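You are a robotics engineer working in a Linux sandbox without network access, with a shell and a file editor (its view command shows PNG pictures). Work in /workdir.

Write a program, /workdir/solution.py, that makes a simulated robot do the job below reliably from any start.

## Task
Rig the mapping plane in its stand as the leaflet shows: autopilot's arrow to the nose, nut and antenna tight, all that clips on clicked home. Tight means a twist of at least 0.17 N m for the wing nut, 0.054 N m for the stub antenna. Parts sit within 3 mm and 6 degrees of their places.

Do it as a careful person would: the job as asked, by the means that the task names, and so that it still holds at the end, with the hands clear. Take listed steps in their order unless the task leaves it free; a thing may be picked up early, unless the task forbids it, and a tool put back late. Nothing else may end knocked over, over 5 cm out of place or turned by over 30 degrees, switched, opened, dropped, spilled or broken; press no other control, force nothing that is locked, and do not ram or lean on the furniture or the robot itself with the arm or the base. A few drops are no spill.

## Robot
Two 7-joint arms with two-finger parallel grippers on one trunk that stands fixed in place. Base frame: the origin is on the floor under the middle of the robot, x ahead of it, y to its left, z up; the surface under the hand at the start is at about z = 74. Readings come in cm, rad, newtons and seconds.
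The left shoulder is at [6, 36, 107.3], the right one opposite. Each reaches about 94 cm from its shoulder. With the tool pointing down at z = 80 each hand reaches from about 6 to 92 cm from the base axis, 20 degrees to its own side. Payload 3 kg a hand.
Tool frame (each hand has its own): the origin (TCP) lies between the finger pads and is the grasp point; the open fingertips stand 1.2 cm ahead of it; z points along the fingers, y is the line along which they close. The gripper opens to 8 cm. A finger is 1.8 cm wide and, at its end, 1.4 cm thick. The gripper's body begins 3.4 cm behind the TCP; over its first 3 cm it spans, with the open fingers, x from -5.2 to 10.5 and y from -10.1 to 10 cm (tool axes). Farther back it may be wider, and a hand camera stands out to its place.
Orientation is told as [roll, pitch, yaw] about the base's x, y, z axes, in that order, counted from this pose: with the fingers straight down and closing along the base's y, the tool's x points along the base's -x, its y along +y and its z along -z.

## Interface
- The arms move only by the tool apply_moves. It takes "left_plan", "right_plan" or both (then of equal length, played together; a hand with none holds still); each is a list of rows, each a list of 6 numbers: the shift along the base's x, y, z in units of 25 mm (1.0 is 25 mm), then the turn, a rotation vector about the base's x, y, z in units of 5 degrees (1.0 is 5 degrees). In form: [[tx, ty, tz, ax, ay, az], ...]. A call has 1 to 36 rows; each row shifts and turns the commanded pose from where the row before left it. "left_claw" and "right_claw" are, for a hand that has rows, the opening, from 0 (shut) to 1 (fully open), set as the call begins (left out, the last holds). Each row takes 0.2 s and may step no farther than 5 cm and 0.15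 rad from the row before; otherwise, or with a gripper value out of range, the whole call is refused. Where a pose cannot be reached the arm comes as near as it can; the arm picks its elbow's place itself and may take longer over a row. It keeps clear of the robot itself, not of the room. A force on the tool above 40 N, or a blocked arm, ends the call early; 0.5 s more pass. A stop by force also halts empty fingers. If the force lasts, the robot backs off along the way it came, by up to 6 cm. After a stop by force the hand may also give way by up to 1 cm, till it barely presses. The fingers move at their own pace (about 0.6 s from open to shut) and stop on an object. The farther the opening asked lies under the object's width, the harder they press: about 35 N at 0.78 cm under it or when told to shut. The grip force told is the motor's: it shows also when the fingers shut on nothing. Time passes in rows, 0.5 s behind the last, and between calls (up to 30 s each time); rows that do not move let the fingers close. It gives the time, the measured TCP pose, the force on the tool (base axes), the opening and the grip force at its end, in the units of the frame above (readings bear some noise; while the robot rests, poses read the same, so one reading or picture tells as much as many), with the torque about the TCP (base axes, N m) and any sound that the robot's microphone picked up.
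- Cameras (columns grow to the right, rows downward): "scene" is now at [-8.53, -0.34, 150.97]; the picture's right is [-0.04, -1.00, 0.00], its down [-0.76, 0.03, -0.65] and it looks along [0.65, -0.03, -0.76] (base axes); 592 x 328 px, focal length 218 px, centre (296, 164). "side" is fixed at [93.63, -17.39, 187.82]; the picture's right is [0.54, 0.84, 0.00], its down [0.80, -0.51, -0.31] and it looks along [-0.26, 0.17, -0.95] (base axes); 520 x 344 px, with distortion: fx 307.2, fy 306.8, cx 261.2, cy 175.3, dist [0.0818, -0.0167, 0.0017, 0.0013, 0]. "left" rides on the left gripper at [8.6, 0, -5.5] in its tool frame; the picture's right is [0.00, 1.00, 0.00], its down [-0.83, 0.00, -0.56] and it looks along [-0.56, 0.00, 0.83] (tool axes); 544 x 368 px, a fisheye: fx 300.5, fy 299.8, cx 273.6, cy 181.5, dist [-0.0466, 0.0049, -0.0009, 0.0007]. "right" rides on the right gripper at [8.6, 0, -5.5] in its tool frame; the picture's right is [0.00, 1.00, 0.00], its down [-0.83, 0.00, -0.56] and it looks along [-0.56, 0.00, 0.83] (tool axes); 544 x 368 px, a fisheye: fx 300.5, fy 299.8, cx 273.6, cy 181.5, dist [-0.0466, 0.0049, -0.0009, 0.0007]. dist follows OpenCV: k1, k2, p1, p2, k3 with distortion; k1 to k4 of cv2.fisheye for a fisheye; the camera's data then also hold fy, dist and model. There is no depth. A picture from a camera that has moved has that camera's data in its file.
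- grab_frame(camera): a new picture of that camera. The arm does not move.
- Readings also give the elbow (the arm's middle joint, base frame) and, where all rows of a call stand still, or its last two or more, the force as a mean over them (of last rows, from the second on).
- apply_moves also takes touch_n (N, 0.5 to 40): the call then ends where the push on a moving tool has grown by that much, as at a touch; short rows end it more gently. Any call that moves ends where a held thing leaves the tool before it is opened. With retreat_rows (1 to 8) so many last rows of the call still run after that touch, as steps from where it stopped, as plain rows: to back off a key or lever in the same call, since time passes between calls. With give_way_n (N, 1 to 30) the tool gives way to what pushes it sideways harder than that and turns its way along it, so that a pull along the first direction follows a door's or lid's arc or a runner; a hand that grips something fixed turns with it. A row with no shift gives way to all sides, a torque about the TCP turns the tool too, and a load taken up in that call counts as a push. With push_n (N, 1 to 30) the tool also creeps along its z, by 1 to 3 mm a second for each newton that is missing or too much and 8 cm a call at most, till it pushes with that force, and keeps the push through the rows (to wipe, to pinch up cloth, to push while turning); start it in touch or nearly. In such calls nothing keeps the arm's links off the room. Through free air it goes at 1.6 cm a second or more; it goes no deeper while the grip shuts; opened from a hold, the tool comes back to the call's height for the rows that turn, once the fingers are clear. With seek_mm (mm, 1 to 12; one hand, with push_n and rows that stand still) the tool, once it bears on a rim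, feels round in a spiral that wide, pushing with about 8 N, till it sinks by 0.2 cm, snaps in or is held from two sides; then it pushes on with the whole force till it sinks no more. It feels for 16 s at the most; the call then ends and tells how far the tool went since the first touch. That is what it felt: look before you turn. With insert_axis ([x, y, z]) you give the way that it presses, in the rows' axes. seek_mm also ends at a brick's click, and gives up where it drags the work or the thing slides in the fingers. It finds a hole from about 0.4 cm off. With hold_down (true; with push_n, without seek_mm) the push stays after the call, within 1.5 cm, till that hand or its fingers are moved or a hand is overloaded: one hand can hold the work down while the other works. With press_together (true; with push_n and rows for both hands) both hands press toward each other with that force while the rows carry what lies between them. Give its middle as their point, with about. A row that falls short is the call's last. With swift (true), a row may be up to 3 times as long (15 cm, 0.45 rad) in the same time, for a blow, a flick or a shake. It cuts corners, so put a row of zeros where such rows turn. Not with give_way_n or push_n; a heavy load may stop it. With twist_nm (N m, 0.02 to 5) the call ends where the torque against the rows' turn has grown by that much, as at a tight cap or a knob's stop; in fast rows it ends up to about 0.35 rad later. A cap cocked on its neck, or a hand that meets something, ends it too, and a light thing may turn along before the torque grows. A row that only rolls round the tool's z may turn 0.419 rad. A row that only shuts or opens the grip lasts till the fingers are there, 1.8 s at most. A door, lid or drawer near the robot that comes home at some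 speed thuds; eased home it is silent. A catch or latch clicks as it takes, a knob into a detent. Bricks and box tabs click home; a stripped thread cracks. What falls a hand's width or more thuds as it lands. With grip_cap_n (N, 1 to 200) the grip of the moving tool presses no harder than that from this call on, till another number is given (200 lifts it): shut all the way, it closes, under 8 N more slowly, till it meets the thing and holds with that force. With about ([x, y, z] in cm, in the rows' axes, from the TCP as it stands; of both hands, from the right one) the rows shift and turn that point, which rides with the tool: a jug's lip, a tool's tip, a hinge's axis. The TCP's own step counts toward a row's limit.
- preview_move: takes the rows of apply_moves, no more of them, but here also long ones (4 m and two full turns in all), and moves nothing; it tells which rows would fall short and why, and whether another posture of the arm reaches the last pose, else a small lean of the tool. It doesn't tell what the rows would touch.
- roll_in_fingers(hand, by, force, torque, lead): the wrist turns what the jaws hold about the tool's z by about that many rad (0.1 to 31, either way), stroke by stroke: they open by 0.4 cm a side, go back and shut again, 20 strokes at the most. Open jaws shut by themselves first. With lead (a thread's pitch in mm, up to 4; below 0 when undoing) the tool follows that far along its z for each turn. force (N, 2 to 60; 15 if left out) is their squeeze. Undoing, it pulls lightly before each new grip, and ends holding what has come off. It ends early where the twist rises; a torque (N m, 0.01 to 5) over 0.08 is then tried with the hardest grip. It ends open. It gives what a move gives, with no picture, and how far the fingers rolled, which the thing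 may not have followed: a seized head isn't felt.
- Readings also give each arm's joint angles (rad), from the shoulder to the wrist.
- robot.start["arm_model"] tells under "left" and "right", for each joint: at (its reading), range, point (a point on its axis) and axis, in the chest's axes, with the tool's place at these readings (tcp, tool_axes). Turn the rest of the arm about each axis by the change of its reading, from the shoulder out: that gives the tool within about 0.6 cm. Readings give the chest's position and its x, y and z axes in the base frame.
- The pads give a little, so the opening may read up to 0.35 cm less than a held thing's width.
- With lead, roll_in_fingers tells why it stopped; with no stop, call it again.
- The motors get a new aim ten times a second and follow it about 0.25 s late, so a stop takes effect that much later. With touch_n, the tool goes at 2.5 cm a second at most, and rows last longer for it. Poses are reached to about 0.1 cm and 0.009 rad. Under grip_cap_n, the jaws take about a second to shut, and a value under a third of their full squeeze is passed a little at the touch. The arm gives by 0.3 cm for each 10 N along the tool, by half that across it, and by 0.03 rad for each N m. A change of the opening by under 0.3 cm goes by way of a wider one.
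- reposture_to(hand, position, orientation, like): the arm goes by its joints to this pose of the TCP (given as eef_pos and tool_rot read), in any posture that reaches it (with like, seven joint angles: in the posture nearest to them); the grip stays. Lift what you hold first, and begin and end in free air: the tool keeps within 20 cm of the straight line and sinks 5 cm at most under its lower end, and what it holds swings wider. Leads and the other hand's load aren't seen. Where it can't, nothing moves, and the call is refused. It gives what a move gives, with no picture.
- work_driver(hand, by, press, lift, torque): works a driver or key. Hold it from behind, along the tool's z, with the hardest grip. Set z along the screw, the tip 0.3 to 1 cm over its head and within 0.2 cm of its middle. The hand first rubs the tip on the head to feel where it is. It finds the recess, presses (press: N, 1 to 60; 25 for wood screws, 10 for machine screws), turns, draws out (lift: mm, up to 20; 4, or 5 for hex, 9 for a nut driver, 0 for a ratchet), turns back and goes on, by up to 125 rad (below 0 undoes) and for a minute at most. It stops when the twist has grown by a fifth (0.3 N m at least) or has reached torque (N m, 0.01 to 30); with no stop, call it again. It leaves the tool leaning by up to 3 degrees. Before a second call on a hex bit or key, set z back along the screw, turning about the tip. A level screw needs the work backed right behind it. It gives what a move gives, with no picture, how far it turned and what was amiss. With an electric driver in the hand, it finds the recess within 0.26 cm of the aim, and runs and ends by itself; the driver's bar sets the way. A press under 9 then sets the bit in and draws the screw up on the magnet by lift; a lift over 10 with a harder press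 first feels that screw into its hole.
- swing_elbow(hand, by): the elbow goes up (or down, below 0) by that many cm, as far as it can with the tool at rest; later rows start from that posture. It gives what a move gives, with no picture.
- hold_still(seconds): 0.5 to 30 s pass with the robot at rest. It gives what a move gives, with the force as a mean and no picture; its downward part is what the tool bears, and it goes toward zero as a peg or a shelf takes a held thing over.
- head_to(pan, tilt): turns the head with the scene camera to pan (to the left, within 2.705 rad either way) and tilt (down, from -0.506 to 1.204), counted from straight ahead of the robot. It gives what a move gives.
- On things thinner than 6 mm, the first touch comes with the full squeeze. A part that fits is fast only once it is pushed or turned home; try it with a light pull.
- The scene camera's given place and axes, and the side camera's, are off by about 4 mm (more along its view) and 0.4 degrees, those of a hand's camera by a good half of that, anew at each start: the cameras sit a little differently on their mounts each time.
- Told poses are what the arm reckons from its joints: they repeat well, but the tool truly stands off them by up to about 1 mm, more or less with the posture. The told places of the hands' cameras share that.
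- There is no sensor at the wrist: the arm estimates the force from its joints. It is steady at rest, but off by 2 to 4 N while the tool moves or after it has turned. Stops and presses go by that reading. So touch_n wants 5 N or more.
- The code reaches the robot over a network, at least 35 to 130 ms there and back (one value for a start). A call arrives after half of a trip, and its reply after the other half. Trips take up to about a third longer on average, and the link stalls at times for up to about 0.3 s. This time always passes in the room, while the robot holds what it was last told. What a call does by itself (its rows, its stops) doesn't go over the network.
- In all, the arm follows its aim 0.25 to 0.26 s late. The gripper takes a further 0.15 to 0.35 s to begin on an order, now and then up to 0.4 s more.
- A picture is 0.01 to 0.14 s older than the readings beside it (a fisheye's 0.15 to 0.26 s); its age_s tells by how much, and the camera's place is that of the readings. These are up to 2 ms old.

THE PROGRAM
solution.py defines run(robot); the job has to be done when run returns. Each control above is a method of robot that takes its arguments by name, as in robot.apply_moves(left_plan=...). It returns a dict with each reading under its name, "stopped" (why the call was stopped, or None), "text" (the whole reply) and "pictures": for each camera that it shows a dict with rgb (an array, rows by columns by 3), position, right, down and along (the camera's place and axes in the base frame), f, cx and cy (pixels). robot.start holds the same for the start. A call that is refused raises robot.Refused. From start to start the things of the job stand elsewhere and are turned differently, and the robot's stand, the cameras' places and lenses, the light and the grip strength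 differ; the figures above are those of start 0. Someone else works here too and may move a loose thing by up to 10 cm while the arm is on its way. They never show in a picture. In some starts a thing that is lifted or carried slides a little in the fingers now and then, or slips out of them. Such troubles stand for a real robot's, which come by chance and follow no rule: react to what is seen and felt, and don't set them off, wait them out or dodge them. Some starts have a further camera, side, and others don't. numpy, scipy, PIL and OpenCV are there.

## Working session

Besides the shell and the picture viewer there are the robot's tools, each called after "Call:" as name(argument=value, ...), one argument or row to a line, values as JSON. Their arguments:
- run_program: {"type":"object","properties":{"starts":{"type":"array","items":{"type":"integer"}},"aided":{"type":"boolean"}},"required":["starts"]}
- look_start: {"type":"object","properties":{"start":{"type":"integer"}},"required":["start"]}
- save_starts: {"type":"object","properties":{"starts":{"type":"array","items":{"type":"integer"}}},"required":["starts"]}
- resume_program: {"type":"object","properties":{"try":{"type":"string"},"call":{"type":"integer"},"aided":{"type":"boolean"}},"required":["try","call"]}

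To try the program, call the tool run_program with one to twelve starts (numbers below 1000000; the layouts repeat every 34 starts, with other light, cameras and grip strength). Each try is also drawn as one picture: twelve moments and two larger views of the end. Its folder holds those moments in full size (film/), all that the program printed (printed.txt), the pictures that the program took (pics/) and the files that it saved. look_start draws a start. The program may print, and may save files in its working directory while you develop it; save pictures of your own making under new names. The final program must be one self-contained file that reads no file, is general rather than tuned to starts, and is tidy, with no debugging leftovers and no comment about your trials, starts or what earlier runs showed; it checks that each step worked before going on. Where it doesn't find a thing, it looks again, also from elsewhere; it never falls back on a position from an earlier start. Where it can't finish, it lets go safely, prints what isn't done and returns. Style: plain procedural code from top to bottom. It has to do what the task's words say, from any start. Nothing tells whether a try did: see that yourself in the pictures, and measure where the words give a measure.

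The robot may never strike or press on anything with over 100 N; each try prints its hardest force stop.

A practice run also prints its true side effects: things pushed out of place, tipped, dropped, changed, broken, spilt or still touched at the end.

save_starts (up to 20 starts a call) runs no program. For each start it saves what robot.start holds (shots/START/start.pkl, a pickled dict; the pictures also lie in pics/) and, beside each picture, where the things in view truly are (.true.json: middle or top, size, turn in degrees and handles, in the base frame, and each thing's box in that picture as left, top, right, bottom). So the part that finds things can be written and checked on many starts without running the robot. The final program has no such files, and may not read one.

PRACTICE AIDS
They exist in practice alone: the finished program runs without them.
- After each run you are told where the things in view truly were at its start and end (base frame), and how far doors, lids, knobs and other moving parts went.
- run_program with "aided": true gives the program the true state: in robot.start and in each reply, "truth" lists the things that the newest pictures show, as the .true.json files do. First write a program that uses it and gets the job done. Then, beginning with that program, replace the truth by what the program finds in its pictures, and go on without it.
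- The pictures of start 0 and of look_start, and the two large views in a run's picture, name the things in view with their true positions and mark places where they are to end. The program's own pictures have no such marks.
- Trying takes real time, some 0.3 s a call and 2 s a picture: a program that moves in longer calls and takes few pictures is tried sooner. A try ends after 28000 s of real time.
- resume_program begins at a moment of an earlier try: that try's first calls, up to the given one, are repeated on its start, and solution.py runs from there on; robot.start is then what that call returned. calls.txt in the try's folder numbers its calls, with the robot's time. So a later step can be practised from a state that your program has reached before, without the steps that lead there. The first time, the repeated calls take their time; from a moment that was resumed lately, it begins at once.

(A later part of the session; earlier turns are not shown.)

```bash
cd /workdir && sed -n 274,290p src/60_plan.py; cat src/70_job.py src/75_look.py src/90_run.py
```

```text
def pick_cost(kind, pose, others):
    options = [] if is_covered(kind, pose, others, 1.2) else pick_options(kind, pose, others, moving_use(pose), 1)
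    return options[0].costs[0] if options else np.inf


def carry_plans(pose, options, goals, others, strict=0.5):
    """Ways to take a thing from its pose to one of the goals, the best first.

    goals are pairs of a pose and its cost; strict weighs the tool's slant there.
    """
    maps, plans = height_maps(others), []
    for option in options if goals else ():
        ends = (np.array([goal for goal, _ in goals]) @ inverse(pose) @ option.tools[:, None]).reshape(-1, 4, 4)
        costs, joints = stance_costs(option.hand, ends, option.hold.width, maps)
        swing = np.abs(joints - np.repeat(option.joints, len(goals), 0)).max(1)
        costs += (option.costs[:, None] + [cost for _, cost in goals]).ravel() + strict * slant(ends) ** 2 + 0.1 * swing
        plans += [Record(hand=option.hand, hold=option.hold, tool=inverse(pose) @ option.tools[k // len(goals)],


# ---------------------------------------------------------------- getting about

def yaw_and_tilt(tool):
    yaw = np.arctan2(-tool[0, 1] - tool[1, 0], tool[1, 1] - tool[0, 0])
    return yaw, turn_between(turn(z=yaw) @ DOWN, tool)


def route(hand, goal):
    """Tool poses from above where the hand is to above the goal, clear of all things."""
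    start, maps = job.aim[hand], height_maps(poses_of())
    (yaw, tilt), (end_yaw, end_tilt) = yaw_and_tilt(start), yaw_and_tilt(goal)
    change = solve_arm(hand, [goal])[0][0] - joints_now(hand)
    swing = SIDE[hand] * (change[6] - change[0])
    swing += wrapped(end_yaw - yaw - swing)
    points = np.vstack([BODY_POINTS[::3], finger_points(0)[::5], finger_points(WIDEST)[::5]])
    if job.load:
        model = MODELS[job.load.part.kind]
        points = np.vstack([points, carry(job.load.held, model.skin[model.skin_picks])])
    for farthest, height in itertools.product((100, 72, 62, 50), (14, 18, 23, 29, 41)):
        corners = np.array([start[:3, 3], start[:3, 3], goal[:3, 3], goal[:3, 3]])
        corners[:, 2] = np.maximum(corners[:, 2], job.table + height)
        corners[1:3, 0] = np.minimum(corners[1:3, 0], farthest)
        marks = np.cumsum(np.r_[0, length(np.diff(corners, axis=0))] / 4.4
                          + [0, 1e-6, 1e-6, 1e-6])
        marks[2:] += max(np.hypot(swing, length(end_tilt - tilt)) / 0.14 - (marks[2] - marks[1]), 0)
        path = []
        for mark in np.linspace(0, marks[-1], 2 * int(marks[-1]) + 3):
            part = np.interp(mark, marks, [0, 0, 1, 1])
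            path.append(shift(*(np.interp(mark, marks, axis) for axis in corners.T))
                        @ turn(*tilt + part * (end_tilt - tilt)) @ turn(z=yaw + part * swing) @ DOWN)
        joints, strain = solve_arm(hand, path)
        if (margins_kept(placed(path, points) - UP, maps[3:]).all() and arm_is_clear(hand, path, joints, maps).all()
                and np.isfinite(strain[2:-2]).all()):
            break
    return path[::2]


def travel(hand, goal, opening=None):
    """Rise, cross over and come down to the goal."""
    path = route(hand, goal)
    glide(hand, [path[0], *path, path[-1], goal], opening=opening)
    joints = solve_arm(hand, [goal])[0][0]
    if np.abs(joints - joints_now(hand)).max() > 0.45 or length(tool_pose(hand)[:3, 3] - goal[:3, 3]) > 0.5:
        note("joints off", joints_now(hand) - joints)  # DEV
        reposture(hand, goal, joints)


def parking(hand):
    return shift(37, SIDE[hand] * 50, job.table + 38) @ turn(z=-SIDE[hand] * 70 * DEG) @ DOWN


def park(hand):
    if length(job.aim[hand][:3, 3] - parking(hand)[:3, 3]) > 1:
        travel(hand, parking(hand))


def work_with(hand):
    """Only one hand at a time is over the work."""
    park(HANDS[hand == "left"])
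    job.hand = hand


# ---------------------------------------------------------------- looking

KIT = (("leaflet", 1), ("green wing", 1), ("red wing", 1), ("rest", 2), ("hatch", 1), ("tailplane", 1), ("pod", 2),
       ("clamp", 1), ("battery", 1), ("camera", 1), ("autopilot", 1), ("fin", 1), ("winglet", 2), ("antenna", 1),
       ("gps", 1), ("nut", 1), ("servo", 2))

# How high over the table a fallen part may lie: on it, on the stand or another part, or on the plane.
LEVELS = (0, 0.8, 2.2, 4.4, 6.1, 8.4, 9.8)

# In the fingers these show only their edge, so a small slide cannot be told.
EDGE_ON = ("winglet", "fin")


def new_thing(kind, pose):
    step = next((number for number, step in enumerate(STEPS) if step.kind == kind), None)
    return Record(kind=kind, pose=pose, step=step, seated=step is None, last_seen=None, upset=False, doubted=False,
                  moves=0, staged=False, keep_off=[])


def lose(thing):
    if thing.pose is not None:
        thing.last_seen, thing.pose, thing.upset = middle_of(thing), None, True


def sweep(stations):
    """Pictures from both hands, side by side high over the table."""
    views = []
    for x, y, pitch, opening in stations:
        move_both({hand: shift(x, y + SIDE[hand] * 26, job.table + 32) @ turn(y=pitch * DEG) @ DOWN for hand in HANDS},
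                  opening)
        views += [take_view(hand) for hand in HANDS]
    return views


def survey():
    """Find out how the cameras sit on the hands, and where the table and all things on it are."""
    views = sweep([(53, 0, 24, 8), (53, 21, 24, 6), (72, 18, 8, 4), (75, 0, 8, 8), (72, -18, 8, 7), (53, -21, 24, 3)])
    for hand in HANDS:
        own = [view for view in views if view.hand == hand]
        told = np.mean([inverse(view.tool) @ view.told for view in own], 0)
        told[:3, :3] = Rotation.from_matrix(told[:3, :3]).as_matrix()
        job.mount[hand] = fit_mount(own, told)
        for view in own:
            view.pose = view.tool @ job.mount[hand]
    for stations in ([], [(46, -16, 10, 8), (62, -16, 30, 8), (62, 16, 30, 8), (46, 16, 10, 8)]):
        views += sweep(stations)
        volume = paint_volume(views, MAP_CORNER, MAP_CORNER + np.multiply(MAP_SIZE, MAP_CELL), job.table)
        job.things = [new_thing(kind, pose) for pose in find(views, volume, "fuselage", 1, [])
                      for kind in ("fuselage", "stand")]
        if job.things:
            break
    else:
        raise Trouble("the plane is nowhere to be seen")
    job.top = cv2.resize(volume.top, MAP_SIZE[::-1], interpolation=cv2.INTER_NEAREST) > 0
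    strike_out(volume, "stand", thing_called("stand").pose)
    for kind, count in KIT:
        poses = find(views, volume, kind, count, poses_of())
        job.things += [new_thing(kind, pose) for pose in poses + [None] * (count - len(poses))]
    for number in {thing.step for thing in loose_parts()}:
        part_for(number)
    note("survey", {k: v[:3] for k, v in DEBUG.items() if len(v) > dict(KIT).get(k, 1) or not v})  # DEV


def look_around(place, radius, height, count):
    """Pictures of a place from so many sides."""
    views, maps = [], height_maps(poses_of())
    turns = [turn(z=yaw * DEG) @ turn(y=pitch * DEG) @ DOWN @ shift(*-job.mount["left"][:3, 3])
             for yaw in range(0, 360, 30) for pitch in (-20, 0, 15, 30)]
    for eye in place + ring(0, 0, height, radius, count):
        tools = np.vstack([shift(*eye) @ shift(-back, 0, up) @ turns for back in (0, 8, 16) for up in (0, 6)])
        cameras = tools @ job.mount["left"]
        rays = place - cameras[:, :3, 3]
        askance = np.arccos((rays * (cameras[:, :3, 2] - 0.15 * cameras[:, :3, 1])).sum(1) / length(rays) / 1.02)
        tight = margins_kept(placed(tools, np.vstack([KEY_POINTS, finger_points(WIDEST)[::20]])), maps[3:]) == 0
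        costs = np.array([stance_costs(hand, tools, WIDEST, maps)[0] + 6 * askance ** 2 + 1.5 * (hand != job.hand)
                          + 0.2 * length(cameras[:, :3, 3] - eye) + 0.2 * length(tools[:, :3, 0] - job.aim[hand][:3, 0])
                          + 5 * tight for hand in HANDS])
        hand, k = np.unravel_index(costs.argmin(), costs.shape)
        if costs.min() < np.inf:
            work_with(HANDS[hand])
            travel(job.hand, tools[k], WIDEST)
            views.append(take_view(job.hand))
    return views


def find_missing(views, place, levels):
    """Look in pictures of a place for all things that are lost, and then closely at the parts that turn up."""
    for level in levels:
        wanted = [thing for thing in job.things if thing.pose is None and (not level or thing.last_seen is not None)]
        if not wanted:
            break
        volume = paint_volume(views, place[:2] - 30, place[:2] + 30, job.table + level)
        for kind, pose in poses_of():
            strike_out(volume, kind, pose)
        for thing in wanted:
            thing.pose = next(iter(find(views, volume, thing.kind, 1, poses_of(), thing.upset)), None)
            note("looked for", thing.kind, level, DEBUG[thing.kind][:3], thing.pose is not None and thing.pose[:3, 3])  # DEV
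        for thing in wanted:
            last_seen = thing.last_seen
            if thing.pose is not None and thing.kind in GRIPS:
                examine(thing, 0.35)
            thing.last_seen, thing.staged = last_seen if thing.pose is None else None, False


def examine(part, least):
    """Make sure of a part, and of which way up it lies, from close by on four sides."""
    views = look_around(middle_of(part), 11.0, 13 + MODELS[part.kind].radius, 4)
    others = near_to(poses_of(part), part.kind, part.pose)
    score, part.pose = which_way_up(views, part.kind, part.pose, others, job.table)
    note("examined", part.kind, score, middle_of(part), "up", part.pose[2, :3], DEBUG["way"])  # DEV
    if score < least:
        lose(part)


def search(thing):
    """Look for a thing around where it was last."""
    place = np.r_[thing.last_seen[:2], job.table]
    find_missing(look_around(place, 9.0, 27, 3), place, LEVELS)
    thing.last_seen = None


def uncover(part):
    """Look all over the table for a part, and then under the wings."""
    for place in itertools.product((45, 75), (45, 15, -15, -45), [job.table]):
        if part.pose is None:
            find_missing(look_around(np.array(place), 12.0, 27, 3), np.array(place), LEVELS[:1])
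    if part.pose is None:
        wing = next((thing for thing in loose_parts() if thing.kind.endswith("wing") and not thing.moves), None)
        if not wing or not move_aside(wing):
            raise Hopeless(f"the {part.kind} is nowhere to be seen")


def fit_again(thing, views, reaches):
    """A thing's pose fitted anew, and its agreement with the last picture that should show it."""
    others = near_to(poses_of(thing), thing.kind, thing.pose)
    if thing.kind == "fuselage":
        spread = [0.15, 0.15, 0.06, 0.001, 0.001, 0.002]
    elif thing.kind.endswith("wing") or is_propped(thing.kind, thing.pose):
        spread = [0.3, 0.3, 0.3, 0.05, 0.05, 0.05]
    else:
        spread = [0.3, 0.3, 0.06, 0.004, 0.004, 0.05]
    pose = fit_pose(views, thing.kind, thing.pose, spread, others, reaches)
    if not thing.seated:
        views = [max(views[::-1], key=lambda view: min(share_in_sight(view, thing.kind, pose, others), 0.6))]
    return pose, agreement(views, thing.kind, pose, others)


def refit(thing, views, reaches):
    """Fit a thing anew to close pictures; tells whether it may still be there."""
    pose, score = fit_again(thing, views, reaches)
    share = max(share_in_sight(view, thing.kind, pose, near_to(poses_of(thing), thing.kind, pose)) for view in views)
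    note("refit", thing.kind, pose[:3, 3] - thing.pose[:3, 3], turn_between(thing.pose, pose) / DEG, score, "seen", share)  # DEV
    if score > 0.3:
        thing.pose = pose
    return score > (0.08 if thing.doubted else 0.18) or share < 0.3


def strayed(view):
    """The loose parts that this picture should show well, and does not."""
    return [part for part in loose_parts() if length(middle_of(part) - view.pose[:3, 3]) < 30
            and share_in_sight(view, part.kind, part.pose, poses_of(part)) > 0.9
            and fit_again(part, [view], (8, 4, 3))[1] < 0.12]


def refit_load(views):
    """See how the held part has slid or turned in the fingers; tells whether it can be made out."""
    kind, held = job.load.part.kind, job.load.held
    own = [changed(view, tool=SAME, pose=job.mount[view.hand], load=[]) for view in views[-1:]]
    steps = [(0, 0, down, 0, tilt, 0) for down, tilt in ((0, 0), (0.5, 0), (1.2, 0), (0.2, 0.2), (0.2, -0.2))]
    spread = [0.2, 0.05, 0.4, 0.02, 0.15, 0.02]
    if ASKEW in job.load.hold.uses:
        steps += [np.r_[0, 0, 0, share * turn_onto(axis * np.sign(axis[1]), (0, 1, 0))]
                  for axis in held[:3, :3].T if abs(axis[1]) > 0.4 for share in (0.5, 1)]
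        spread = [0.4, 0.2, 0.4, 0.15, 0.15, 0.15]
    fits = [fit_pose(own, kind, nudged(held, np.array(step), 0.35 * UP), spread, (), (14, 8, 4, 3)) for step in steps]
    scores = [agreement(own, kind, fit) + 0.05 * (fit is fits[0]) for fit in fits]
    wide = fits[np.argmax(scores)]
    pose = fit_pose(own, kind, wide, [0.03, 0.05, 0.2, 0.005, 0.04, 0.005], (), (4, 3), expected=held)
    m = MODELS[kind].middle  # DEV
    note("in hand", kind, "wide", carry(wide, m) - carry(held, m), turn_between(held, wide) / DEG, agreement(own, kind, wide), "tight",  # DEV
         carry(pose, m) - carry(held, m), turn_between(held, pose) / DEG, agreement(own, kind, pose))  # DEV
    if agreement(own, kind, wide) > agreement(own, kind, pose) + 0.08:
        pose = wide
    corners = MODELS[kind].corners
    least = 0.35 if kind in EDGE_ON else 0.15
    if length(carry(pose, corners) - carry(held, corners)).mean() > least and max(scores) > 0.3:
        note("SLID")  # DEV
        job.load.held = pose
        views[-1].load = [(kind, views[-1].tool @ pose)]
    return max(scores) > 0.22


# ---------------------------------------------------------------- the job

def move_aside(part):
    """Take one step toward having the part upright and easy to get at; tells whether there was one."""
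    part.moves += 1
    part, plan = clearing_plan(part) or (part, None)
    if hasattr(plan, "way"):
        slide(part, plan)
    elif plan:
        pick_up(part, plan)
        set_down(plan.goal)
        part.staged = True
    return plan is not None


def part_for(number):
    """The part for this step; of two alike, the one farther left goes to the left wing."""
    alike = [thing for thing in job.things if thing.kind == STEPS[number].kind and not thing.seated]
    alike.sort(key=lambda thing: np.inf if thing.pose is None else -thing.pose[1, 3])
    for later, thing in enumerate(alike):
        thing.step = number + later
    return alike[0]


def advance(number):
    """Do the next thing that this step needs; tells whether its part is now seated."""
    for thing in job.things:
        if thing.pose is None and thing.last_seen is not None:
            search(thing)
    part = part_for(number)
    if part.pose is None:
        uncover(part)
        return False
    for other in loose_parts():
        in_danger = other is not part and not other.staged and other.moves < 6 and would_be_shut_in(other, number)
        if in_danger and move_aside(other):
            return False
    plans = seat_plans(part, part.pose, poses_of(part))
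    if (not plans or plans[0].cost > 4.5 and not part.staged) and move_aside(part):
        return False
    if not plans:
        lose(part)
        raise Trouble(f"there is no way to get at the {part.kind}")
    put_in(STEPS[number], part, plans[0])
    return True


def rig(number):
    """Carry out one step of the leaflet, trying again where something goes wrong."""
    troubles, job.bad_spots = [], []
    for _ in range(30):
        try:
            if advance(number):
                return
        except Trouble as trouble:
            note("TROUBLE", trouble)  # DEV
            troubles.append(str(trouble))
            job.bad_spots.append(tool_pose(job.hand))
            let_go()
            if len(troubles) > 9:
                break
    raise Hopeless(troubles[-1] if troubles else f"the {STEPS[number].kind} cannot be brought to its seat")


def begin(robot):
    job.robot, job.now = robot, dict(robot.start)
    chest = shift(*job.now["chest position"])
    chest[:3, :3] = np.transpose(job.now["chest axes"])
    for hand in HANDS:
        arm = {name: np.array(values, float) for name, values in job.now["arm_model"][hand].items()}
        tool = shift(*arm["tcp"])
        tool[:3, :3] = Rotation.from_matrix(arm["tool_axes"].T).as_matrix()
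        job.arms[hand] = Record(chest=chest, tool=tool, at=arm["at"], ranges=arm["range"], points=arm["point"],
                                axes=arm["axis"] / length(arm["axis"])[:, None])
        job.aim[hand], job.opening[hand] = tool_pose(hand), WIDEST
    survey()


def run(robot):
    done = 0
    try:
        begin(robot)
        for number in range(len(STEPS)):
            rig(number)
            done += 1
        print("The plane is rigged.")
    except (Trouble, Hopeless) as reason:
        print(f"Stopped: {reason}. Not done:", ", ".join(step.kind for step in STEPS[done:]))
    with contextlib.suppress(Trouble):
        park(job.hand)
```

```bash
cd /workdir && cat src/00_head.py src/50_arms.py src/40_search.py
```

```text
"""Rig the mapping plane in its stand, in the order of the leaflet.

Every thing on the table has a model made of convex solids. The hand cameras
find the things by colour and fit the models to the edges in the pictures. A
planner picks a hand and a grip that clear everything else, each part is
measured in the fingers and against its seat before it goes in, and each seat
is checked afterwards. Lengths are in cm, angles in rad, poses are 4 x 4
matrices.
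"""
import contextlib
import functools
import itertools
import re
from types import SimpleNamespace as Record

import cv2
import numpy as np
from scipy.spatial import ConvexHull, KDTree
from scipy.spatial.transform import Rotation

cv2.setNumThreads(1)


# ---------------------------------------------------------------- the arms

HANDS = ("left", "right")
SIDE = {"left": 1, "right": -1}
DOWN = np.diag([-1.0, 1.0, -1.0, 1.0])
WIDEST = 8.0

# All that is known at the moment: the last readings, what each hand was last told, and the things.
job = Record(robot=None, now={}, arms={}, aim={}, opening={}, mount={}, table=74.0, top=None, things=[],
             hand="left", load=None, heard="", last_view=None, bad_spots=[])


class Trouble(Exception):
    """Something did not work, and may be tried again."""


class Hopeless(Exception):
    """The job cannot go on."""


def call(control, **arguments):
    try:
        reply = getattr(job.robot, control)(**arguments)
    except job.robot.Refused as refusal:
        raise Trouble(str(refusal)) from refusal
    job.now.update(reply)
    job.heard += "".join(line for line in reply["text"].splitlines() if line.startswith("heard"))
    return reply


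def tool_pose(hand):
    pose = shift(*job.now[hand + "_eef_pos"])
    pose[:3, :3] = Rotation.from_euler("xyz", job.now[hand + "_tool_rot"]).as_matrix()
    return pose @ DOWN


def arm_poses(hand, joints):
    """For rows of joint angles: the tool's poses, and a point on each joint's axis with that axis."""
    arm = job.arms[hand]
    poses = np.tile(arm.chest, (len(joints), 1, 1))
    points, axes = np.zeros((2, len(joints), 7, 3))
    for k, (point, axis) in enumerate(zip(arm.points, arm.axes)):
        points[:, k], axes[:, k] = poses[:, :3] @ np.r_[point, 1], poses[:, :3, :3] @ axis
        cross = np.cross(np.eye(3), axis)
        angle = (joints[:, k] - arm.at[k])[:, None, None]
        swing = np.sin(angle) * cross + (1 - np.cos(angle)) * (cross @ cross)
        poses[:, :3] += poses[:, :3, :3] @ swing @ np.c_[np.eye(3), -point]
    return poses @ arm.tool, points, axes


def solve_arm(hand, tools):
    """Joint angles with the elbow up for each tool pose, and how strained they are (inf: out of reach)."""
    arm, side = job.arms[hand], SIDE[hand]
    tools = np.asarray(tools)
    outward = tools[:, :2, 3] - carry(arm.chest, arm.points[0])[:2]
    bearing = np.arctan2(outward[:, 1], outward[:, 0])
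    yaw = np.arctan2(-tools[:, 0, 1] - tools[:, 1, 0], tools[:, 1, 1] - tools[:, 0, 0])
    low, high = arm.ranges[:, 0] + 0.1, arm.ranges[:, 1] - 0.1
    low[3], low[5] = 0.68, 0.15
    middle = (low[6] + high[6]) / 2
    joints = np.tile([0, 0.5, 0, 1.7, 0, 0.95, 0], (len(tools), 1))
    joints[:, 0], joints[:, 6] = -side * bearing, middle + wrapped(side * (yaw - bearing) - middle)
    ease = np.array([1, 1, 0.05, 1, 1, 1, 1])
    for _ in range(14):
        poses, points, axes = arm_poses(hand, joints)
        miss = np.hstack([(tools - poses)[:, :3, 3] / 30,
                          np.cross(poses[:, :3, :3], tools[:, :3, :3], axis=1).sum(2) / 2])
        slopes = np.concatenate([np.cross(axes, poses[:, None, :3, 3] - points) / 30, axes], 2) * ease[:, None]
        step = slopes @ np.linalg.solve(slopes.transpose(0, 2, 1) @ slopes + 0.002 * np.eye(6), miss[..., None])
        joints = np.clip(joints + np.clip(ease * step[..., 0], -0.4, 0.4), low, high)
    slack = np.minimum(joints - low, high - joints)
    strain = (np.maximum(1 - slack / 0.4, 0) ** 2).sum(1) + 0.3 * joints[:, 4] ** 2
    return joints, np.where(length(miss) < 0.002, strain, np.inf)


def joints_now(hand):
    return np.array(job.now[hand + "_joint angles"], float)


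def rows_through(start, goals, pace):
    """Rows of apply_moves that lead through the poses in steps of so many cm."""
    rows = []
    for goal in goals:
        way, twist = goal[:3, 3] - start[:3, 3], turn_between(start, goal)
        count = int(max(length(way) / pace, length(twist) / 0.145)) + 1
        rows += [(np.r_[way / 2.5, twist / (5 * DEG)] / count).tolist()] * count
        start = goal
    return rows


def move(hand, goals, pace=4.5, rest=0, opening=None, **options):
    """Lead the tool through the poses, then rest for so many rows. Gives why it was stopped, or None."""
    start = job.aim[hand]
    rows = rows_through(start, goals, pace) + [[0.0] * 6] * rest
    if opening is not None:
        job.opening[hand] = float(np.clip(opening, 0, WIDEST))
        options[hand + "_claw"] = job.opening[hand] / WIDEST
    job.aim[hand] = goals[-1] if len(goals) else start
    for first in range(0, len(rows), 36):
        stopped = call("apply_moves", **{hand + "_plan": rows[first:first + 36]}, **options)["stopped"]
        options.pop(hand + "_claw", None)
        if stopped:
            job.aim[hand] = tool_pose(hand)
            if "row's line" in stopped and len(goals) == 1:
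                way = goals[0][:3, 3] - start[:3, 3]
                part = (tool_pose(hand)[:3, 3] - start[:3, 3]) @ way / (way @ way + 1e-9)
                job.aim[hand] = nudged(start, part * np.r_[way, turn_between(start, goals[0])], start[:3, 3])
            return stopped
    if "push_n" in options or length(tool_pose(hand)[:3, 3] - job.aim[hand][:3, 3]) > 1.0:
        job.aim[hand] = tool_pose(hand)
    return None


def glide(hand, goals, **options):
    """A move through free air that nothing should stop; if it ends off its goal, it is mended once."""
    stopped = move(hand, goals, **options)
    there = tool_pose(hand)
    if not stopped and max(length((there - goals[-1])[:3, 3]), 10 * length(turn_between(there, goals[-1]))) > 0.28:
        note("mended", (there - goals[-1])[:3, 3], turn_between(there, goals[-1]) / DEG)  # DEV
        move(hand, [], rest=1)
        job.aim[hand] = tool_pose(hand)
        stopped = move(hand, goals[-1:], pace=1.0, rest=1)
    if stopped:
        raise Trouble(stopped)


def move_both(goals, opening):
    plans = {hand + "_plan": rows_through(job.aim[hand], [goals[hand]], 4.5) for hand in HANDS}
    count = max(map(len, plans.values())) + 1
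    plans = {name: rows + [[0.0] * 6] * (count - len(rows)) for name, rows in plans.items()}
    stopped = call("apply_moves", **plans, left_claw=opening / WIDEST, right_claw=opening / WIDEST)["stopped"]
    for hand in HANDS:
        short = stopped or length(tool_pose(hand)[:3, 3] - goals[hand][:3, 3]) > 1.0
        job.aim[hand], job.opening[hand] = tool_pose(hand) if short else goals[hand], opening


def reposture(hand, tool, joints):
    """Bring the arm back to its usual posture, in free air."""
    angles = Rotation.from_matrix((tool @ DOWN)[:3, :3]).as_euler("xyz")
    try:
        stopped = call("reposture_to", hand=hand, position=tool[:3, 3].tolist(), orientation=angles.tolist(),
                       like=joints.tolist())["stopped"]
    except Trouble:
        return
    job.aim[hand] = tool_pose(hand) if stopped else tool


def take_view(hand):
    picture = job.robot.grab_frame(camera=hand)["pictures"][hand]
    tool, told = tool_pose(hand), shift(*picture["position"])
    told[:3, :3] = np.transpose([picture[axis] for axis in ("right", "down", "along")])
    opening = job.now[hand + "_gripper_width"]
    image = np.ascontiguousarray(picture["rgb"], np.uint8)
    view = Record(hand=hand, image=image, table=table_colour(image), tool=tool, told=told,
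                  load=[(job.load.part.kind, tool @ job.load.held)] if job.load else [],
                  pose=tool @ job.mount[hand] if hand in job.mount else told,
                  lens=[float(picture[name]) for name in ("f", "fy", "cx", "cy")] + list(map(float, picture["dist"])),
                  fingers=finger_poses(job.opening[hand] if abs(job.opening[hand] - opening) < 0.12 else opening))
    job.last_view = view
    return view


def agreement(views, kind, pose, others=()):
    """How well the pictures show the thing at this pose, from 0 to 1, by its outline and its paints."""
    model = MODELS[kind]
    picks = model.skin_picks
    drawn, outline = 0.0, 1.5
    painted, counted = np.zeros(len(PAINTS)), np.zeros(len(PAINTS))
    for view in views:
        cue = edge_cues(view, kind, pose, others, 3)
        if not cue:
            continue
        slack = 1.0 + 0.04 * length(cue.pull)[:, None]
        match = (cue.strength * (0.4 + 0.6 * cue.own) * np.exp(-0.5 * (cue.offsets / slack) ** 2)).max(1)
        drawn += (cue.weight * np.minimum(1.5 * match, 1))[cue.outline].sum()
        outline += cue.weight[cue.outline].sum()
        eye = carry(inverse(pose), view.pose[:3, 3])
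        rays = eye - model.skin[picks]
        seen = picks[(rays * model.skin_normals[picks]).sum(1) > 0.25 * length(rays)]
        seen = seen[~hidden_by(model, SAME, model.skin[seen], eye, -0.012)]
        seen = seen[in_sight(view, carry(pose, model.skin[seen]), others)]
        if len(seen):
            paints = model.skin_colours[seen]
            rgb = sample(view.image, project(view, carry(pose, model.skin[seen])))
            painted += np.bincount(paints, likeness(view, rgb, paints), len(PAINTS))
            counted += np.bincount(paints, minlength=len(PAINTS))
    shares = np.sqrt(counted + 1e-9)
    return drawn / outline * (painted / shares).sum() / shares.sum()


# ---------------------------------------------------------------- finding things by their paints

CELL, LAYER, LAYERS = 0.4, 0.7, 13


def paint_volume(views, low, high, table):
    """For a grid over the table, the mean odds of each paint in the pictures that show a cell."""
    xs, ys = (np.arange(low[k], high[k], CELL, dtype=np.float32) for k in (0, 1))
    points = np.stack(np.meshgrid(xs, ys, np.float32(table), indexing="ij"), -1)[:, :, 0]
    sums = np.zeros((LAYERS, len(xs), len(ys), len(PAINTS) + 1), np.uint16)
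    for view in views:
        odds = paint_odds(view, cv2.resize(view.image, None, fx=0.5, fy=0.5, interpolation=cv2.INTER_AREA))
        odds = np.dstack([odds, np.ones_like(odds[..., 0])])
        free = np.ones(odds.shape[:2], np.uint8)
        for finger in view.fingers:
            for _, corners in SHAPES["finger"][0]:
                outline = project(view, carry(view.tool @ finger, corners)) / 2
                cv2.fillConvexPoly(free, cv2.convexHull(outline.round().astype(np.int32)), 0)
        odds *= free[..., None]
        for layer in range(LAYERS):
            points[..., 2] = table + layer * LAYER
            pixels = project(view, points)
            rays = points - view.pose[:3, 3].astype(np.float32)
            weight = 1500 * in_picture(view, pixels, 8) * (rays[..., 2] ** 2 / (rays * rays).sum(-1)) ** 1.5
            sums[layer] += (sample(odds, pixels / 2 - 0.25) * weight[..., None]).astype(np.uint16)
    odds = np.array([(255.0 * layer[..., :-1] / (layer[..., -1:] + 30.0)).astype(np.uint8) for layer in sums])
    bare = cv2.morphologyEx((odds[0, ..., TEAL] > 160).astype(np.uint8), cv2.MORPH_OPEN, np.ones((5, 5), np.uint8))
    top = np.zeros_like(bare)
    if bare.any():
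        cv2.fillConvexPoly(top, cv2.convexHull(cv2.findNonZero(bare)), 1)
    return Record(odds=np.ascontiguousarray(odds.transpose(3, 0, 1, 2)), corner=np.array([*low, table]), top=top)


def stencil(kind, stance):
    """Points just inside the thing that show their paint, and points beside it that must not."""
    if kind == "leaflet":
        sheet = box((1, 3), np.linspace(-20.3, 20.3, 20), [0])
        table = np.vstack([box([-1], np.linspace(-20, 20, 20), [0]), box(range(8), span(21.8), [0])])
        return ((np.vstack([sheet, table]), np.repeat([WHITE, TEAL], [len(sheet), len(table)])),
                (table, np.full(len(table), WHITE)))
    model = MODELS[kind]
    points, normals = carry(stance, model.skin), model.skin_normals @ stance[:3, :3].T
    low = points[:, 2] < LAYER * (LAYERS - 0.5) - 0.2
    picks = np.random.default_rng(0).permutation(np.flatnonzero(low & (normals[:, 2] > -0.3)))[:600]
    picks = picks[~hidden_by(model, stance, points[picks] + 0.1 * normals[picks], 1000 * UP, 0)]
    paints = model.skin_colours[picks]
    beside = (points[picks, None] + ring(0, 0, 0, 0.75, 8)).reshape(-1, 3)
    plan = KDTree(points[thinned(points * [1, 1, 0], 0.2), :2])
    outside = np.flatnonzero(plan.query(beside[:, :2])[0] > 0.68)
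    outside = outside[spread_out(beside[outside], 40)]
    groups = [picks[paints == paint] for paint in set(paints)]
    share = 80 / sum(len(group) ** 0.7 for group in groups)
    inside = np.concatenate([group[spread_out(points[group], int(share * len(group) ** 0.7))] for group in groups])
    return (points[inside] - 0.2 * normals[inside], model.skin_colours[inside]), (beside[outside], paints[outside // 8])


def likely_poses(volume, kind, stance, count):
    """The places and headings at which the thing, resting that way up, best suits the paints seen."""
    groups = stencil(kind, stance)
    middle = groups[0][0].mean(0) * [1, 1, 0]
    radius = max(length((points - middle)[:, :2]).max() for points, _ in groups)
    pad = int(radius / CELL) + 2
    size = volume.top.shape
    padded = {paint: np.pad(volume.odds[paint], ((0, 0), (pad, pad), (pad, pad)))
              for paint in set(groups[0][1]) | set(groups[1][1])}
    best, headings = np.full(size, -1.0, np.float32), np.zeros(size, np.float32)
    for angle in np.linspace(0, 2 * np.pi, 4 * int(np.clip(2 * radius, 5, 28)), endpoint=False):
        score = np.zeros(size, np.float32)
        for (points, paints), weight in zip(groups, (1.0, -0.6)):
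            cells = np.round(carry(turn(z=angle), points - middle) / [CELL, CELL, LAYER]).astype(int) + [pad, pad, 0]
            total = np.zeros(size, np.uint16)
            for (i, j, layer), paint in zip(cells, paints):
                total += padded[paint][max(layer, 0), i:i + size[0], j:j + size[1]]
            score += total * np.float32(weight / 255 / len(points))
        headings[score > best] = angle
        best = np.maximum(best, score)
    poses, best = [], best * volume.top
    while len(poses) < count and best.max() > 0.12:
        i, j = np.unravel_index(best.argmax(), size)
        poses.append(shift(*volume.corner + [i * CELL, j * CELL, 0]) @ turn(z=headings[i, j])
                     @ shift(*-middle) @ stance)
        cv2.circle(best, (int(j), int(i)), int(np.clip(0.5 * radius, 1.5, 3.0) / CELL), -1.0, -1)
    return poses


def strike_out(volume, kind, pose):
    """Take a found thing's paints out of the volume, so that nothing else is seen in them."""
    model = MODELS[kind]
    cells = np.round((carry(pose, model.skin) - volume.corner)[:, :2] / CELL).astype(int)
    within = ((cells >= 0) & (cells < volume.top.shape)).all(1)
    for paint in set(model.skin_colours):
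        covered = np.zeros(volume.top.shape, np.uint8)
        covered[tuple(cells[within & (model.skin_colours == paint)].T)] = 1
        volume.odds[paint] *= 1 - cv2.dilate(covered, np.ones((3, 3), np.uint8))


def resting(kind, pose, down):
    """The pose tipped about the thing's lowest corner till that direction of it points down, and stood on z = 0."""
    corners = carry(pose, MODELS[kind].corners)
    pose = nudged(pose, np.r_[0, 0, 0, turn_onto(pose[:3, :3] @ down, -UP)], corners[corners[:, 2].argmin()])
    return raised(pose, -carry(pose, MODELS[kind].corners)[:, 2].min())


# The directions of a part that may point down after a fall.
SIDES, TOP = [(0, 1, 0), (1, 0, 0), (0, -1, 0), (-1, 0, 0)], [(0, 0, 1)]
FALLEN = {**dict.fromkeys(("battery", "camera", "autopilot", "hatch", "servo", "gps", "nut"), SIDES + TOP),
          "green wing": TOP, "red wing": TOP, "pod": TOP + [(0.46, 0.87, -0.2), (0.46, -0.87, -0.2)],
          "winglet": [(0, 1, 0.08), (0, -1, 0.08), (0.99, 0, -0.143), (-0.852, 0, 0.523)],
          "fin": [(0, 1, 0.08), (0, -1, 0.08), (1, 0, -0.049), (-0.913, 0, 0.408)],
          "antenna": [(0, 1, 0.1), (0, -1, 0.1)]}
ANY_SIDE = [down for down in itertools.product((-1, 0, 1), repeat=3) if any(down)]


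def at_rest(kind, pose):
    """How the part settles on z = 0 from this pose."""
    return resting(kind, pose, min([-UP, *FALLEN.get(kind, ())], key=lambda down: pose[2, :3] @ down))


def is_propped(kind, pose):
    """Whether the part leans on something."""
    return length(turn_between(pose, at_rest(kind, pose))) > 3 * DEG


FLAT = [1.0, 1.0, 0.08, 0.01, 0.01, 0.3]
LOOSE = [1.0, 1.0, 1.0, 0.25, 0.25, 0.3]
LOOK_ALIKE = {"autopilot": (90, 180, 270), "camera": (90,), "winglet": (180,), "fin": (180,), "tailplane": (180,)}


def share_in_sight(view, kind, pose, others):
    model = MODELS[kind]
    return in_sight(view, carry(pose, model.skin[model.skin_picks[::5]]), others).mean()


def best_views(views, kind, pose, others, count):
    """The views that show most of the thing."""
    middle = carry(pose, MODELS[kind].middle)
    worth = [share_in_sight(view, kind, pose, others) / length(middle - view.pose[:3, 3]) ** 2 for view in views]
    return [views[k] for k in np.argsort(worth)[::-1][:count] if worth[k] > 0]


def near_to(others, kind, pose, distance=8.0):
    middle = carry(pose, MODELS[kind].middle)
    return [(other, place) for other, place in others if length(carry(place, MODELS[other].middle) - middle)
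            < MODELS[kind].radius + MODELS[other].radius + distance]


def settle(views, kind, pose, others, spread=FLAT):
    """The best fit from a rough pose, with the poses that look like it tried too, and its agreement."""
    others = near_to(others, kind, pose)
    views = best_views(views, kind, pose, others, 4)
    if kind.endswith("wing"):
        starts = [raised(pose, 1.0) @ turn(y=tilt * DEG) for tilt in (0, -16, 16)] + [pose]
        fits = [fit_pose(views, kind, start, LOOSE, others, (14, 10, 6, 3)) for start in starts]
    elif spread is LOOSE:
        fits = [fit_pose(views, kind, pose, LOOSE, others, (14, 10, 6, 3))]
    else:
        first = fit_pose(views, kind, pose, FLAT, others, (8, 5, 3))
        pivot = first[:3, 3] if is_upright(first) else carry(first, MODELS[kind].middle)
        starts = [nudged(first, np.r_[0, 0, 0, 0, 0, angle * DEG], pivot) for angle in LOOK_ALIKE.get(kind, ())]
        fits = [first] + [fit_pose(views, kind, start, FLAT, others, (8, 5, 3)) for start in starts]
    shares = [max((share_in_sight(view, kind, fit, others) for view in views), default=0) for fit in fits]
    scores = [agreement(views, kind, fit, others) * min(share / 0.3, 1) for fit, share in zip(fits, shares)]
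    return max(scores), fits[np.argmax(scores)]


def rough_poses(volume, kind, count, fallen):
    """Rounds of poses to try, and how freely to fit them. A fallen part may lie any way up, or lean."""
    def tipped(downs):
        return [pose for down in downs for pose in likely_poses(volume, kind, resting(kind, SAME, down), 2)]

    if fallen:
        yield tipped([-UP, *FALLEN.get(kind, ())]), FLAT
    for pose in likely_poses(volume, kind, SAME, count + 6):
        yield [pose], FLAT
    if fallen:
        yield tipped(ANY_SIDE), LOOSE


def runs_through(kind, pose, others):
    """Whether much of the thing would lie inside another."""
    model = MODELS[kind]
    points, middle = carry(pose, model.skin[model.skin_picks[::5]]), carry(pose, model.middle)
    return any(hidden_by(MODELS[other], place, points, middle, -0.4).mean() > 0.3 for other, place in others)


def find(views, volume, kind, count, others, fallen=False):
    """Poses of up to so many things of a kind besides the known others."""
    fits = []
    for starts, spread in rough_poses(volume, kind, count, fallen):
        fits += [fit for start in starts for fit in [settle(views, kind, start, others, spread)]
                 if volume.corner[2] > job.table + 1 or not runs_through(kind, fit[1], others)]
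        fits.sort(key=lambda pair: -pair[0])
        middles = np.array([carry(pose, MODELS[kind].middle) for _, pose in fits])
        fits = [fit for k, fit in enumerate(fits)
                if (length(middles[:k] - middles[k]) > 0.6 * MODELS[kind].radius).all()]
        if sum(score > 0.6 for score, _ in fits) >= count:
            break
    DEBUG[kind] = [round(float(f[0]), 2) for f in fits]  # DEV
    poses = [pose for score, pose in fits[:count] if score > 0.35]
    for pose in poses:
        strike_out(volume, kind, pose)
    return poses


# The height of the face that bears a print, or the hatch's peg.
MARKED = {"battery": 3.3, "camera": 3.3, "autopilot": 3.25, "gps": 1.4, "hatch": 2.6}


def top_marks(views, kind, pose, others):
    """From -1 where the part's top looks blank to 1 where it shows its mark; 0 if it is out of sight."""
    grid = np.linspace(-0.9, 0.9, 31)
    points, votes = carry(pose, box(grid, grid, [MARKED.get(kind, 0)])), []
    for view in views if kind in MARKED else ():
        ray = view.pose[:3, 3] - points.mean(0)
        if ray @ pose[:3, 2] > 0.3 * length(ray) and in_sight(view, points[::7], others).all():
            red, _, blue = np.log(sample(view.image, project(view, points)) + 25.0).T.reshape(3, 31, 31)
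            face = red - blue if kind == "hatch" else red
            detail = cv2.GaussianBlur(face, None, 1.0) - cv2.GaussianBlur(face, None, 3.2)
            votes.append(np.clip((detail[3:-3, 3:-3].std() - 0.038) / 0.02, -1, 1))
            DEBUG.setdefault("marks", []).append(round(float(detail[3:-3, 3:-3].std()), 3))  # DEV
    return np.mean(votes) if votes else 0.0


def which_way_up(views, kind, pose, others, table):
    """The best fit with any side of the part down at this place, or leaning on something, and its score."""
    model, fits = MODELS[kind], []
    middle, level = carry(pose, model.middle), max(carry(pose, model.corners)[:, 2].min(), table)

    def judged(start, spread, handicap):
        fit = fit_pose(views, kind, start, spread, others, (14, 8, 5, 3))
        handicap += 0.3 * max(table - 0.25 - carry(fit, model.corners)[:, 2].min(), 0)
        return agreement(views, kind, fit, others) + 0.2 * top_marks(views, kind, fit, others) - handicap, fit

    for quarter in Rotation.create_group("O").as_rotvec():
        start = nudged(pose, np.r_[0, 0, 0, pose[:3, :3] @ quarter], middle)
        lying = raised(at_rest(kind, start), level)
        if length(turn_between(start, lying)) < 36 * DEG:
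            fits.append(judged(lying, FLAT, 0.02 * (not is_upright(lying))))
    fits.sort(key=lambda pair: -pair[0])
    DEBUG["way"] = [(round(float(s), 2), int(lean(f) / DEG + 0.5)) for s, f in fits[:12]]  # DEV
    starts = [pose] + [fit for _, fit in fits[:3]]
    fits += [judged(start @ turn(x=roll * DEG), LOOSE, 0.05) for start in starts for roll in (0, 20, -20)]
    return max(fits, key=lambda pair: pair[0])


DEBUG = {}  # DEV
```

```bash
cd /workdir && cat build.py; echo ------; cat exp6.py; echo ------; cat exp5.py; echo -----; cat t7.py; echo -----; cat t8.py; echo ----; cat ed.py
```

```text
import glob,re,sys,os
"""build.py [final] [state=runs/.../stateNN.pkl] [last=N]"""
t=''.join(open(f).read() for f in sorted(glob.glob('/workdir/src/*.py')))
t=re.sub(r'(\d\.\d+)e0',r'\1',t); conf={}; extra=''
for a in sys.argv[1:]:
    if a.startswith('state='):
        import pickle
        conf['state']=os.path.abspath(a[6:]); print('resume at call',pickle.load(open(a[6:],'rb'))[1])
    elif a.startswith('exp='): extra=open(a[4:]).read()
    elif '=' in a: conf[a.split('=')[0]]=eval(a.split('=')[1])
if 'final' in sys.argv:
    t=''.join(l for l in t.splitlines(True) if not l.rstrip().endswith('# DEV')); t=re.sub(r'\n{4,}','\n\n\n',t).rstrip('\n')+'\n'
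else: t+=open('/workdir/devtail.py').read()+'_CONF = %r\n'%conf+extra
compile(t,'solution.py','exec'); open('/workdir/solution.py','w').write(t)
------
_CONF['steps']=[[5,6,9,13,15,16],[5,6,12,14,15,17],[5,6,7,8,10,17]][_START%3]
_wbs=would_be_shut_in
def would_be_shut_in(part, number): return part.step in _CONF['steps'] and _wbs(part,number)
_n={}; _put=put_in; _rng=np.random.default_rng(_START)
def put_in(step,part,plan):
    k=id(step); _n[k]=n=_n.get(k,0)+1
    if n>1 or step.kind.endswith(('wing','tailplane')): return _put(step,part,plan)
    pick_up(part,plan); h=job.hand; T=job.aim[h].copy(); F=thing_called('fuselage').pose
    T[:2,3]=F[:2,3]+[_rng.choice([-1,1,1])*_rng.uniform(8,11),SIDE[h]*_rng.uniform(8,17)]
    low=carry(T@job.load.held,MODELS[step.kind].corners)[:,2].min()
    T=raised(T,job.table+12.5-low); travel(h,T); move(h,[],rest=4,opening=WIDEST); move(h,[],rest=4,opening=0)
    raise Trouble('test drop: slipped out')
------
_CONF['steps']=[[16,13,17,4,11],[13,14,16,8,12]][_START%2]
def would_be_shut_in(part, number): return False
_n={}
def put_in(step,part,plan):
    k=id(step); _n[k]=n=_n.get(k,0)+1
    if n>(2 if step.kind in('fin','winglet') and _START%2==0 or step.kind in ('pod','nut','gps') else 1):
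        note('=== recovered',step.kind); part.seated=True; return
    pick_up(part,plan); h=job.hand; T=raised(job.aim[h],2+4*n)
    if step.kind in ('pod','nut','gps'):
        T=raised(T,6+(step.kind=='pod')*3); glide(h,[T]); g=free_places(part,SAME,1); g=min(g,key=lambda q:q[1]+9*(SIDE[h]*q[0][1,3]<15))[0]
        T=shift(min(g[0,3],70),g[1,3],T[2,3])@DOWN; travel(h,T)
        T2=nudged(T,np.r_[0,0,0,0,-(1.9 if step.kind=='pod' else 1.5),0],T[:3,3]); move(h,[T2]); move(h,[],rest=4,opening=WIDEST); move(h,[T],rest=4,opening=0)
    else:
        move(h,[T@turn(x=.12*(-1)**n)]); move(h,[],rest=4,opening=WIDEST); move(h,[raised(T,3)]); move(h,[],rest=4,opening=0)
    raise Trouble('test drop')
-----
from sim import *
from dbg1 import setup
import io,contextlib
kinds=[k for k in FALLEN if not k.endswith('wing')]+['clamp','clamp','clamp','tailplane','tailplane','nut','fin','winglet','winglet','servo','pod']
def case(i):
    rng=np.random.default_rng(i); kind=kinds[rng.integers(len(kinds))]
    while True:
        s=rng.choice(sorted(WW)); F=setup(s)
        ps=[t for t in loose_parts() if t.kind==kind]
        if ps: break
    p=ps[rng.integers(len(ps))]; n=p.step
    for t in loose_parts():
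        if t.step<n: t.pose=seat_pose(STEPS[t.step]); t.seated=True
        t.staged=True
    job.things=[t for t in job.things if t.seated or t is p or n<5 or abs((middle_of(t)-F[:3,3])[1])>30]
    downs=[-UP]*(kind not in ('fin','winglet','antenna'))+FALLEN.get(kind,[]); down=downs[rng.integers(len(downs))]
    room=room_around([(k,q) for k,q in poses_of(p) if q[2,3]<job.table+3]); seat=carry(seat_pose(STEPS[n]),MODELS[kind].middle)
    for _ in range(1000):
        c=seat+[rng.uniform(-14,14),rng.uniform(-14,14),0]
        pose=raised(turn(z=rng.random()*6.3)@resting(kind,SAME,down),job.table); pose=shift(*(c-carry(pose,MODELS[kind].middle))[:2])@pose
        if room[map_cells(carry(pose,MODELS[kind].skin))].min()>0.1: break
    p.pose=pose
    return p,n,F,down
if __name__=='__main__':
  bad=[]
  for i in eval(sys.argv[1]):
    p,n,F,down=case(i); t=time.time(); o=io.StringIO(); ok=False; m=(middle_of(p)-F[:3,3])[:2].round()
    with contextlib.redirect_stdout(o):
      try:
        for k in range(7):
            if advance(n): ok=True; break
        else: print('!!LOOP',end=' ')
      except Trouble as e: print('!!FAIL',end=' ')
    if not ok: bad.append(i)
    print(i,'x0=%.0f'%F[0,3],p.kind,np.round(down,1),m,o.getvalue()[:110],'%.0fs'%(time.time()-t),'' if ok else 'BAD',flush=True)
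  print('bad',len(bad),bad)
-----
from t7 import *
def real(s,kind,xy,yaw,z=0,tilt=(0,0,0)):
    F=setup(s); ps=[t for t in loose_parts() if t.kind==kind]; p=ps[0]; n=p.step
    for t in loose_parts():
        if t.step<n: t.pose=seat_pose(STEPS[t.step]); t.seated=True
    job.things=[t for t in job.things if t.seated or t is p or abs((middle_of(t)-F[:3,3])[1])>30]
    q=turn(*np.radians(tilt))@turn(z=(yaw+90)*DEG); q=raised(q,job.table-carry(q,MODELS[kind].corners)[:,2].min()+z)
    p.pose=shift(*(F[:2,3]+xy-carry(q,MODELS[kind].middle)[:2]))@q
    return p,n,F,0
R={'a':(27,'clamp',(6.1,-9.5),119),'b':(4,'tailplane',(9.6,-8.8),-102,0.1,(2.4,0,0)),'c':(7,'nut',(-6.1,4.6),0,0.1,(-20,0,0))}
if __name__=='__main__':
 for i in sys.argv[1:]:
    p,n,F,down=real(*R[i]) if i in R else case(int(i)); others=poses_of(p); foot,spots=bearing_points(p); out=[]
    for opening in (0,8.):
        turns=fingertip_poses(opening); points, tools = np.repeat(spots, len(turns), 0), np.tile(turns, (len(spots), 1, 1)); tools[:, :3, 3] += points
        out.append([int(np.isfinite(stance_costs(h,tools,opening,gap_maps(others))[0]).sum()) for h in HANDS])
    r=clearing_plan(p)
    print(i,p.kind,(middle_of(p)-F[:3,3]).round(1),'stances',out,'ways',[w[:2].round().tolist() for c,w in open_ways(p,others)],r and (r[1].way,r[1].entry,r[1].opening,r[1].cost,slant(p.pose@r[1].tool)/DEG))
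----
"""rep(file, name, text): replace a top-level function; sub(file, old, new): replace a unique string"""
import glob,re
def path(f): return glob.glob(f'/workdir/src/{f}*.py')[0]
def rep(new):
    new=new.strip('\n'); fn=re.match(r'def (\w+)',new).group(1)
    for p in sorted(glob.glob('/workdir/src/*.py')):
        t=open(p).read(); m=re.search(r'^def '+fn+r'\(',t,re.M)
        if m:
            b=t.find('\n\n\n',m.start()); b=len(t.rstrip('\n')) if b<0 else b
            open(p,'w').write(t[:m.start()]+new+t[b:]); return
    raise KeyError(fn)
def drop(fn):
    for p in sorted(glob.glob('/workdir/src/*.py')):
        t=open(p).read(); m=re.search(r'^def '+fn+r'\(',t,re.M)
        if m:
            b=t.find('\n\n\n',m.start())
            open(p,'w').write(t[:m.start()]+t[b+3:] if b>=0 else t[:m.start()].rstrip('\n')+'\n'); return
    raise KeyError(fn)
def sub(old,new,n=1):
    hits=[p for p in sorted(glob.glob('/workdir/src/*.py')) if old in open(p).read()]
    assert sum(open(p).read().count(old) for p in hits)==n or (n==0 and hits),(old,hits,sum(open(p).read().count(old) for p in hits))
    for p in hits:
        t=open(p).read(); open(p,'w').write(t.replace(old,new))
```

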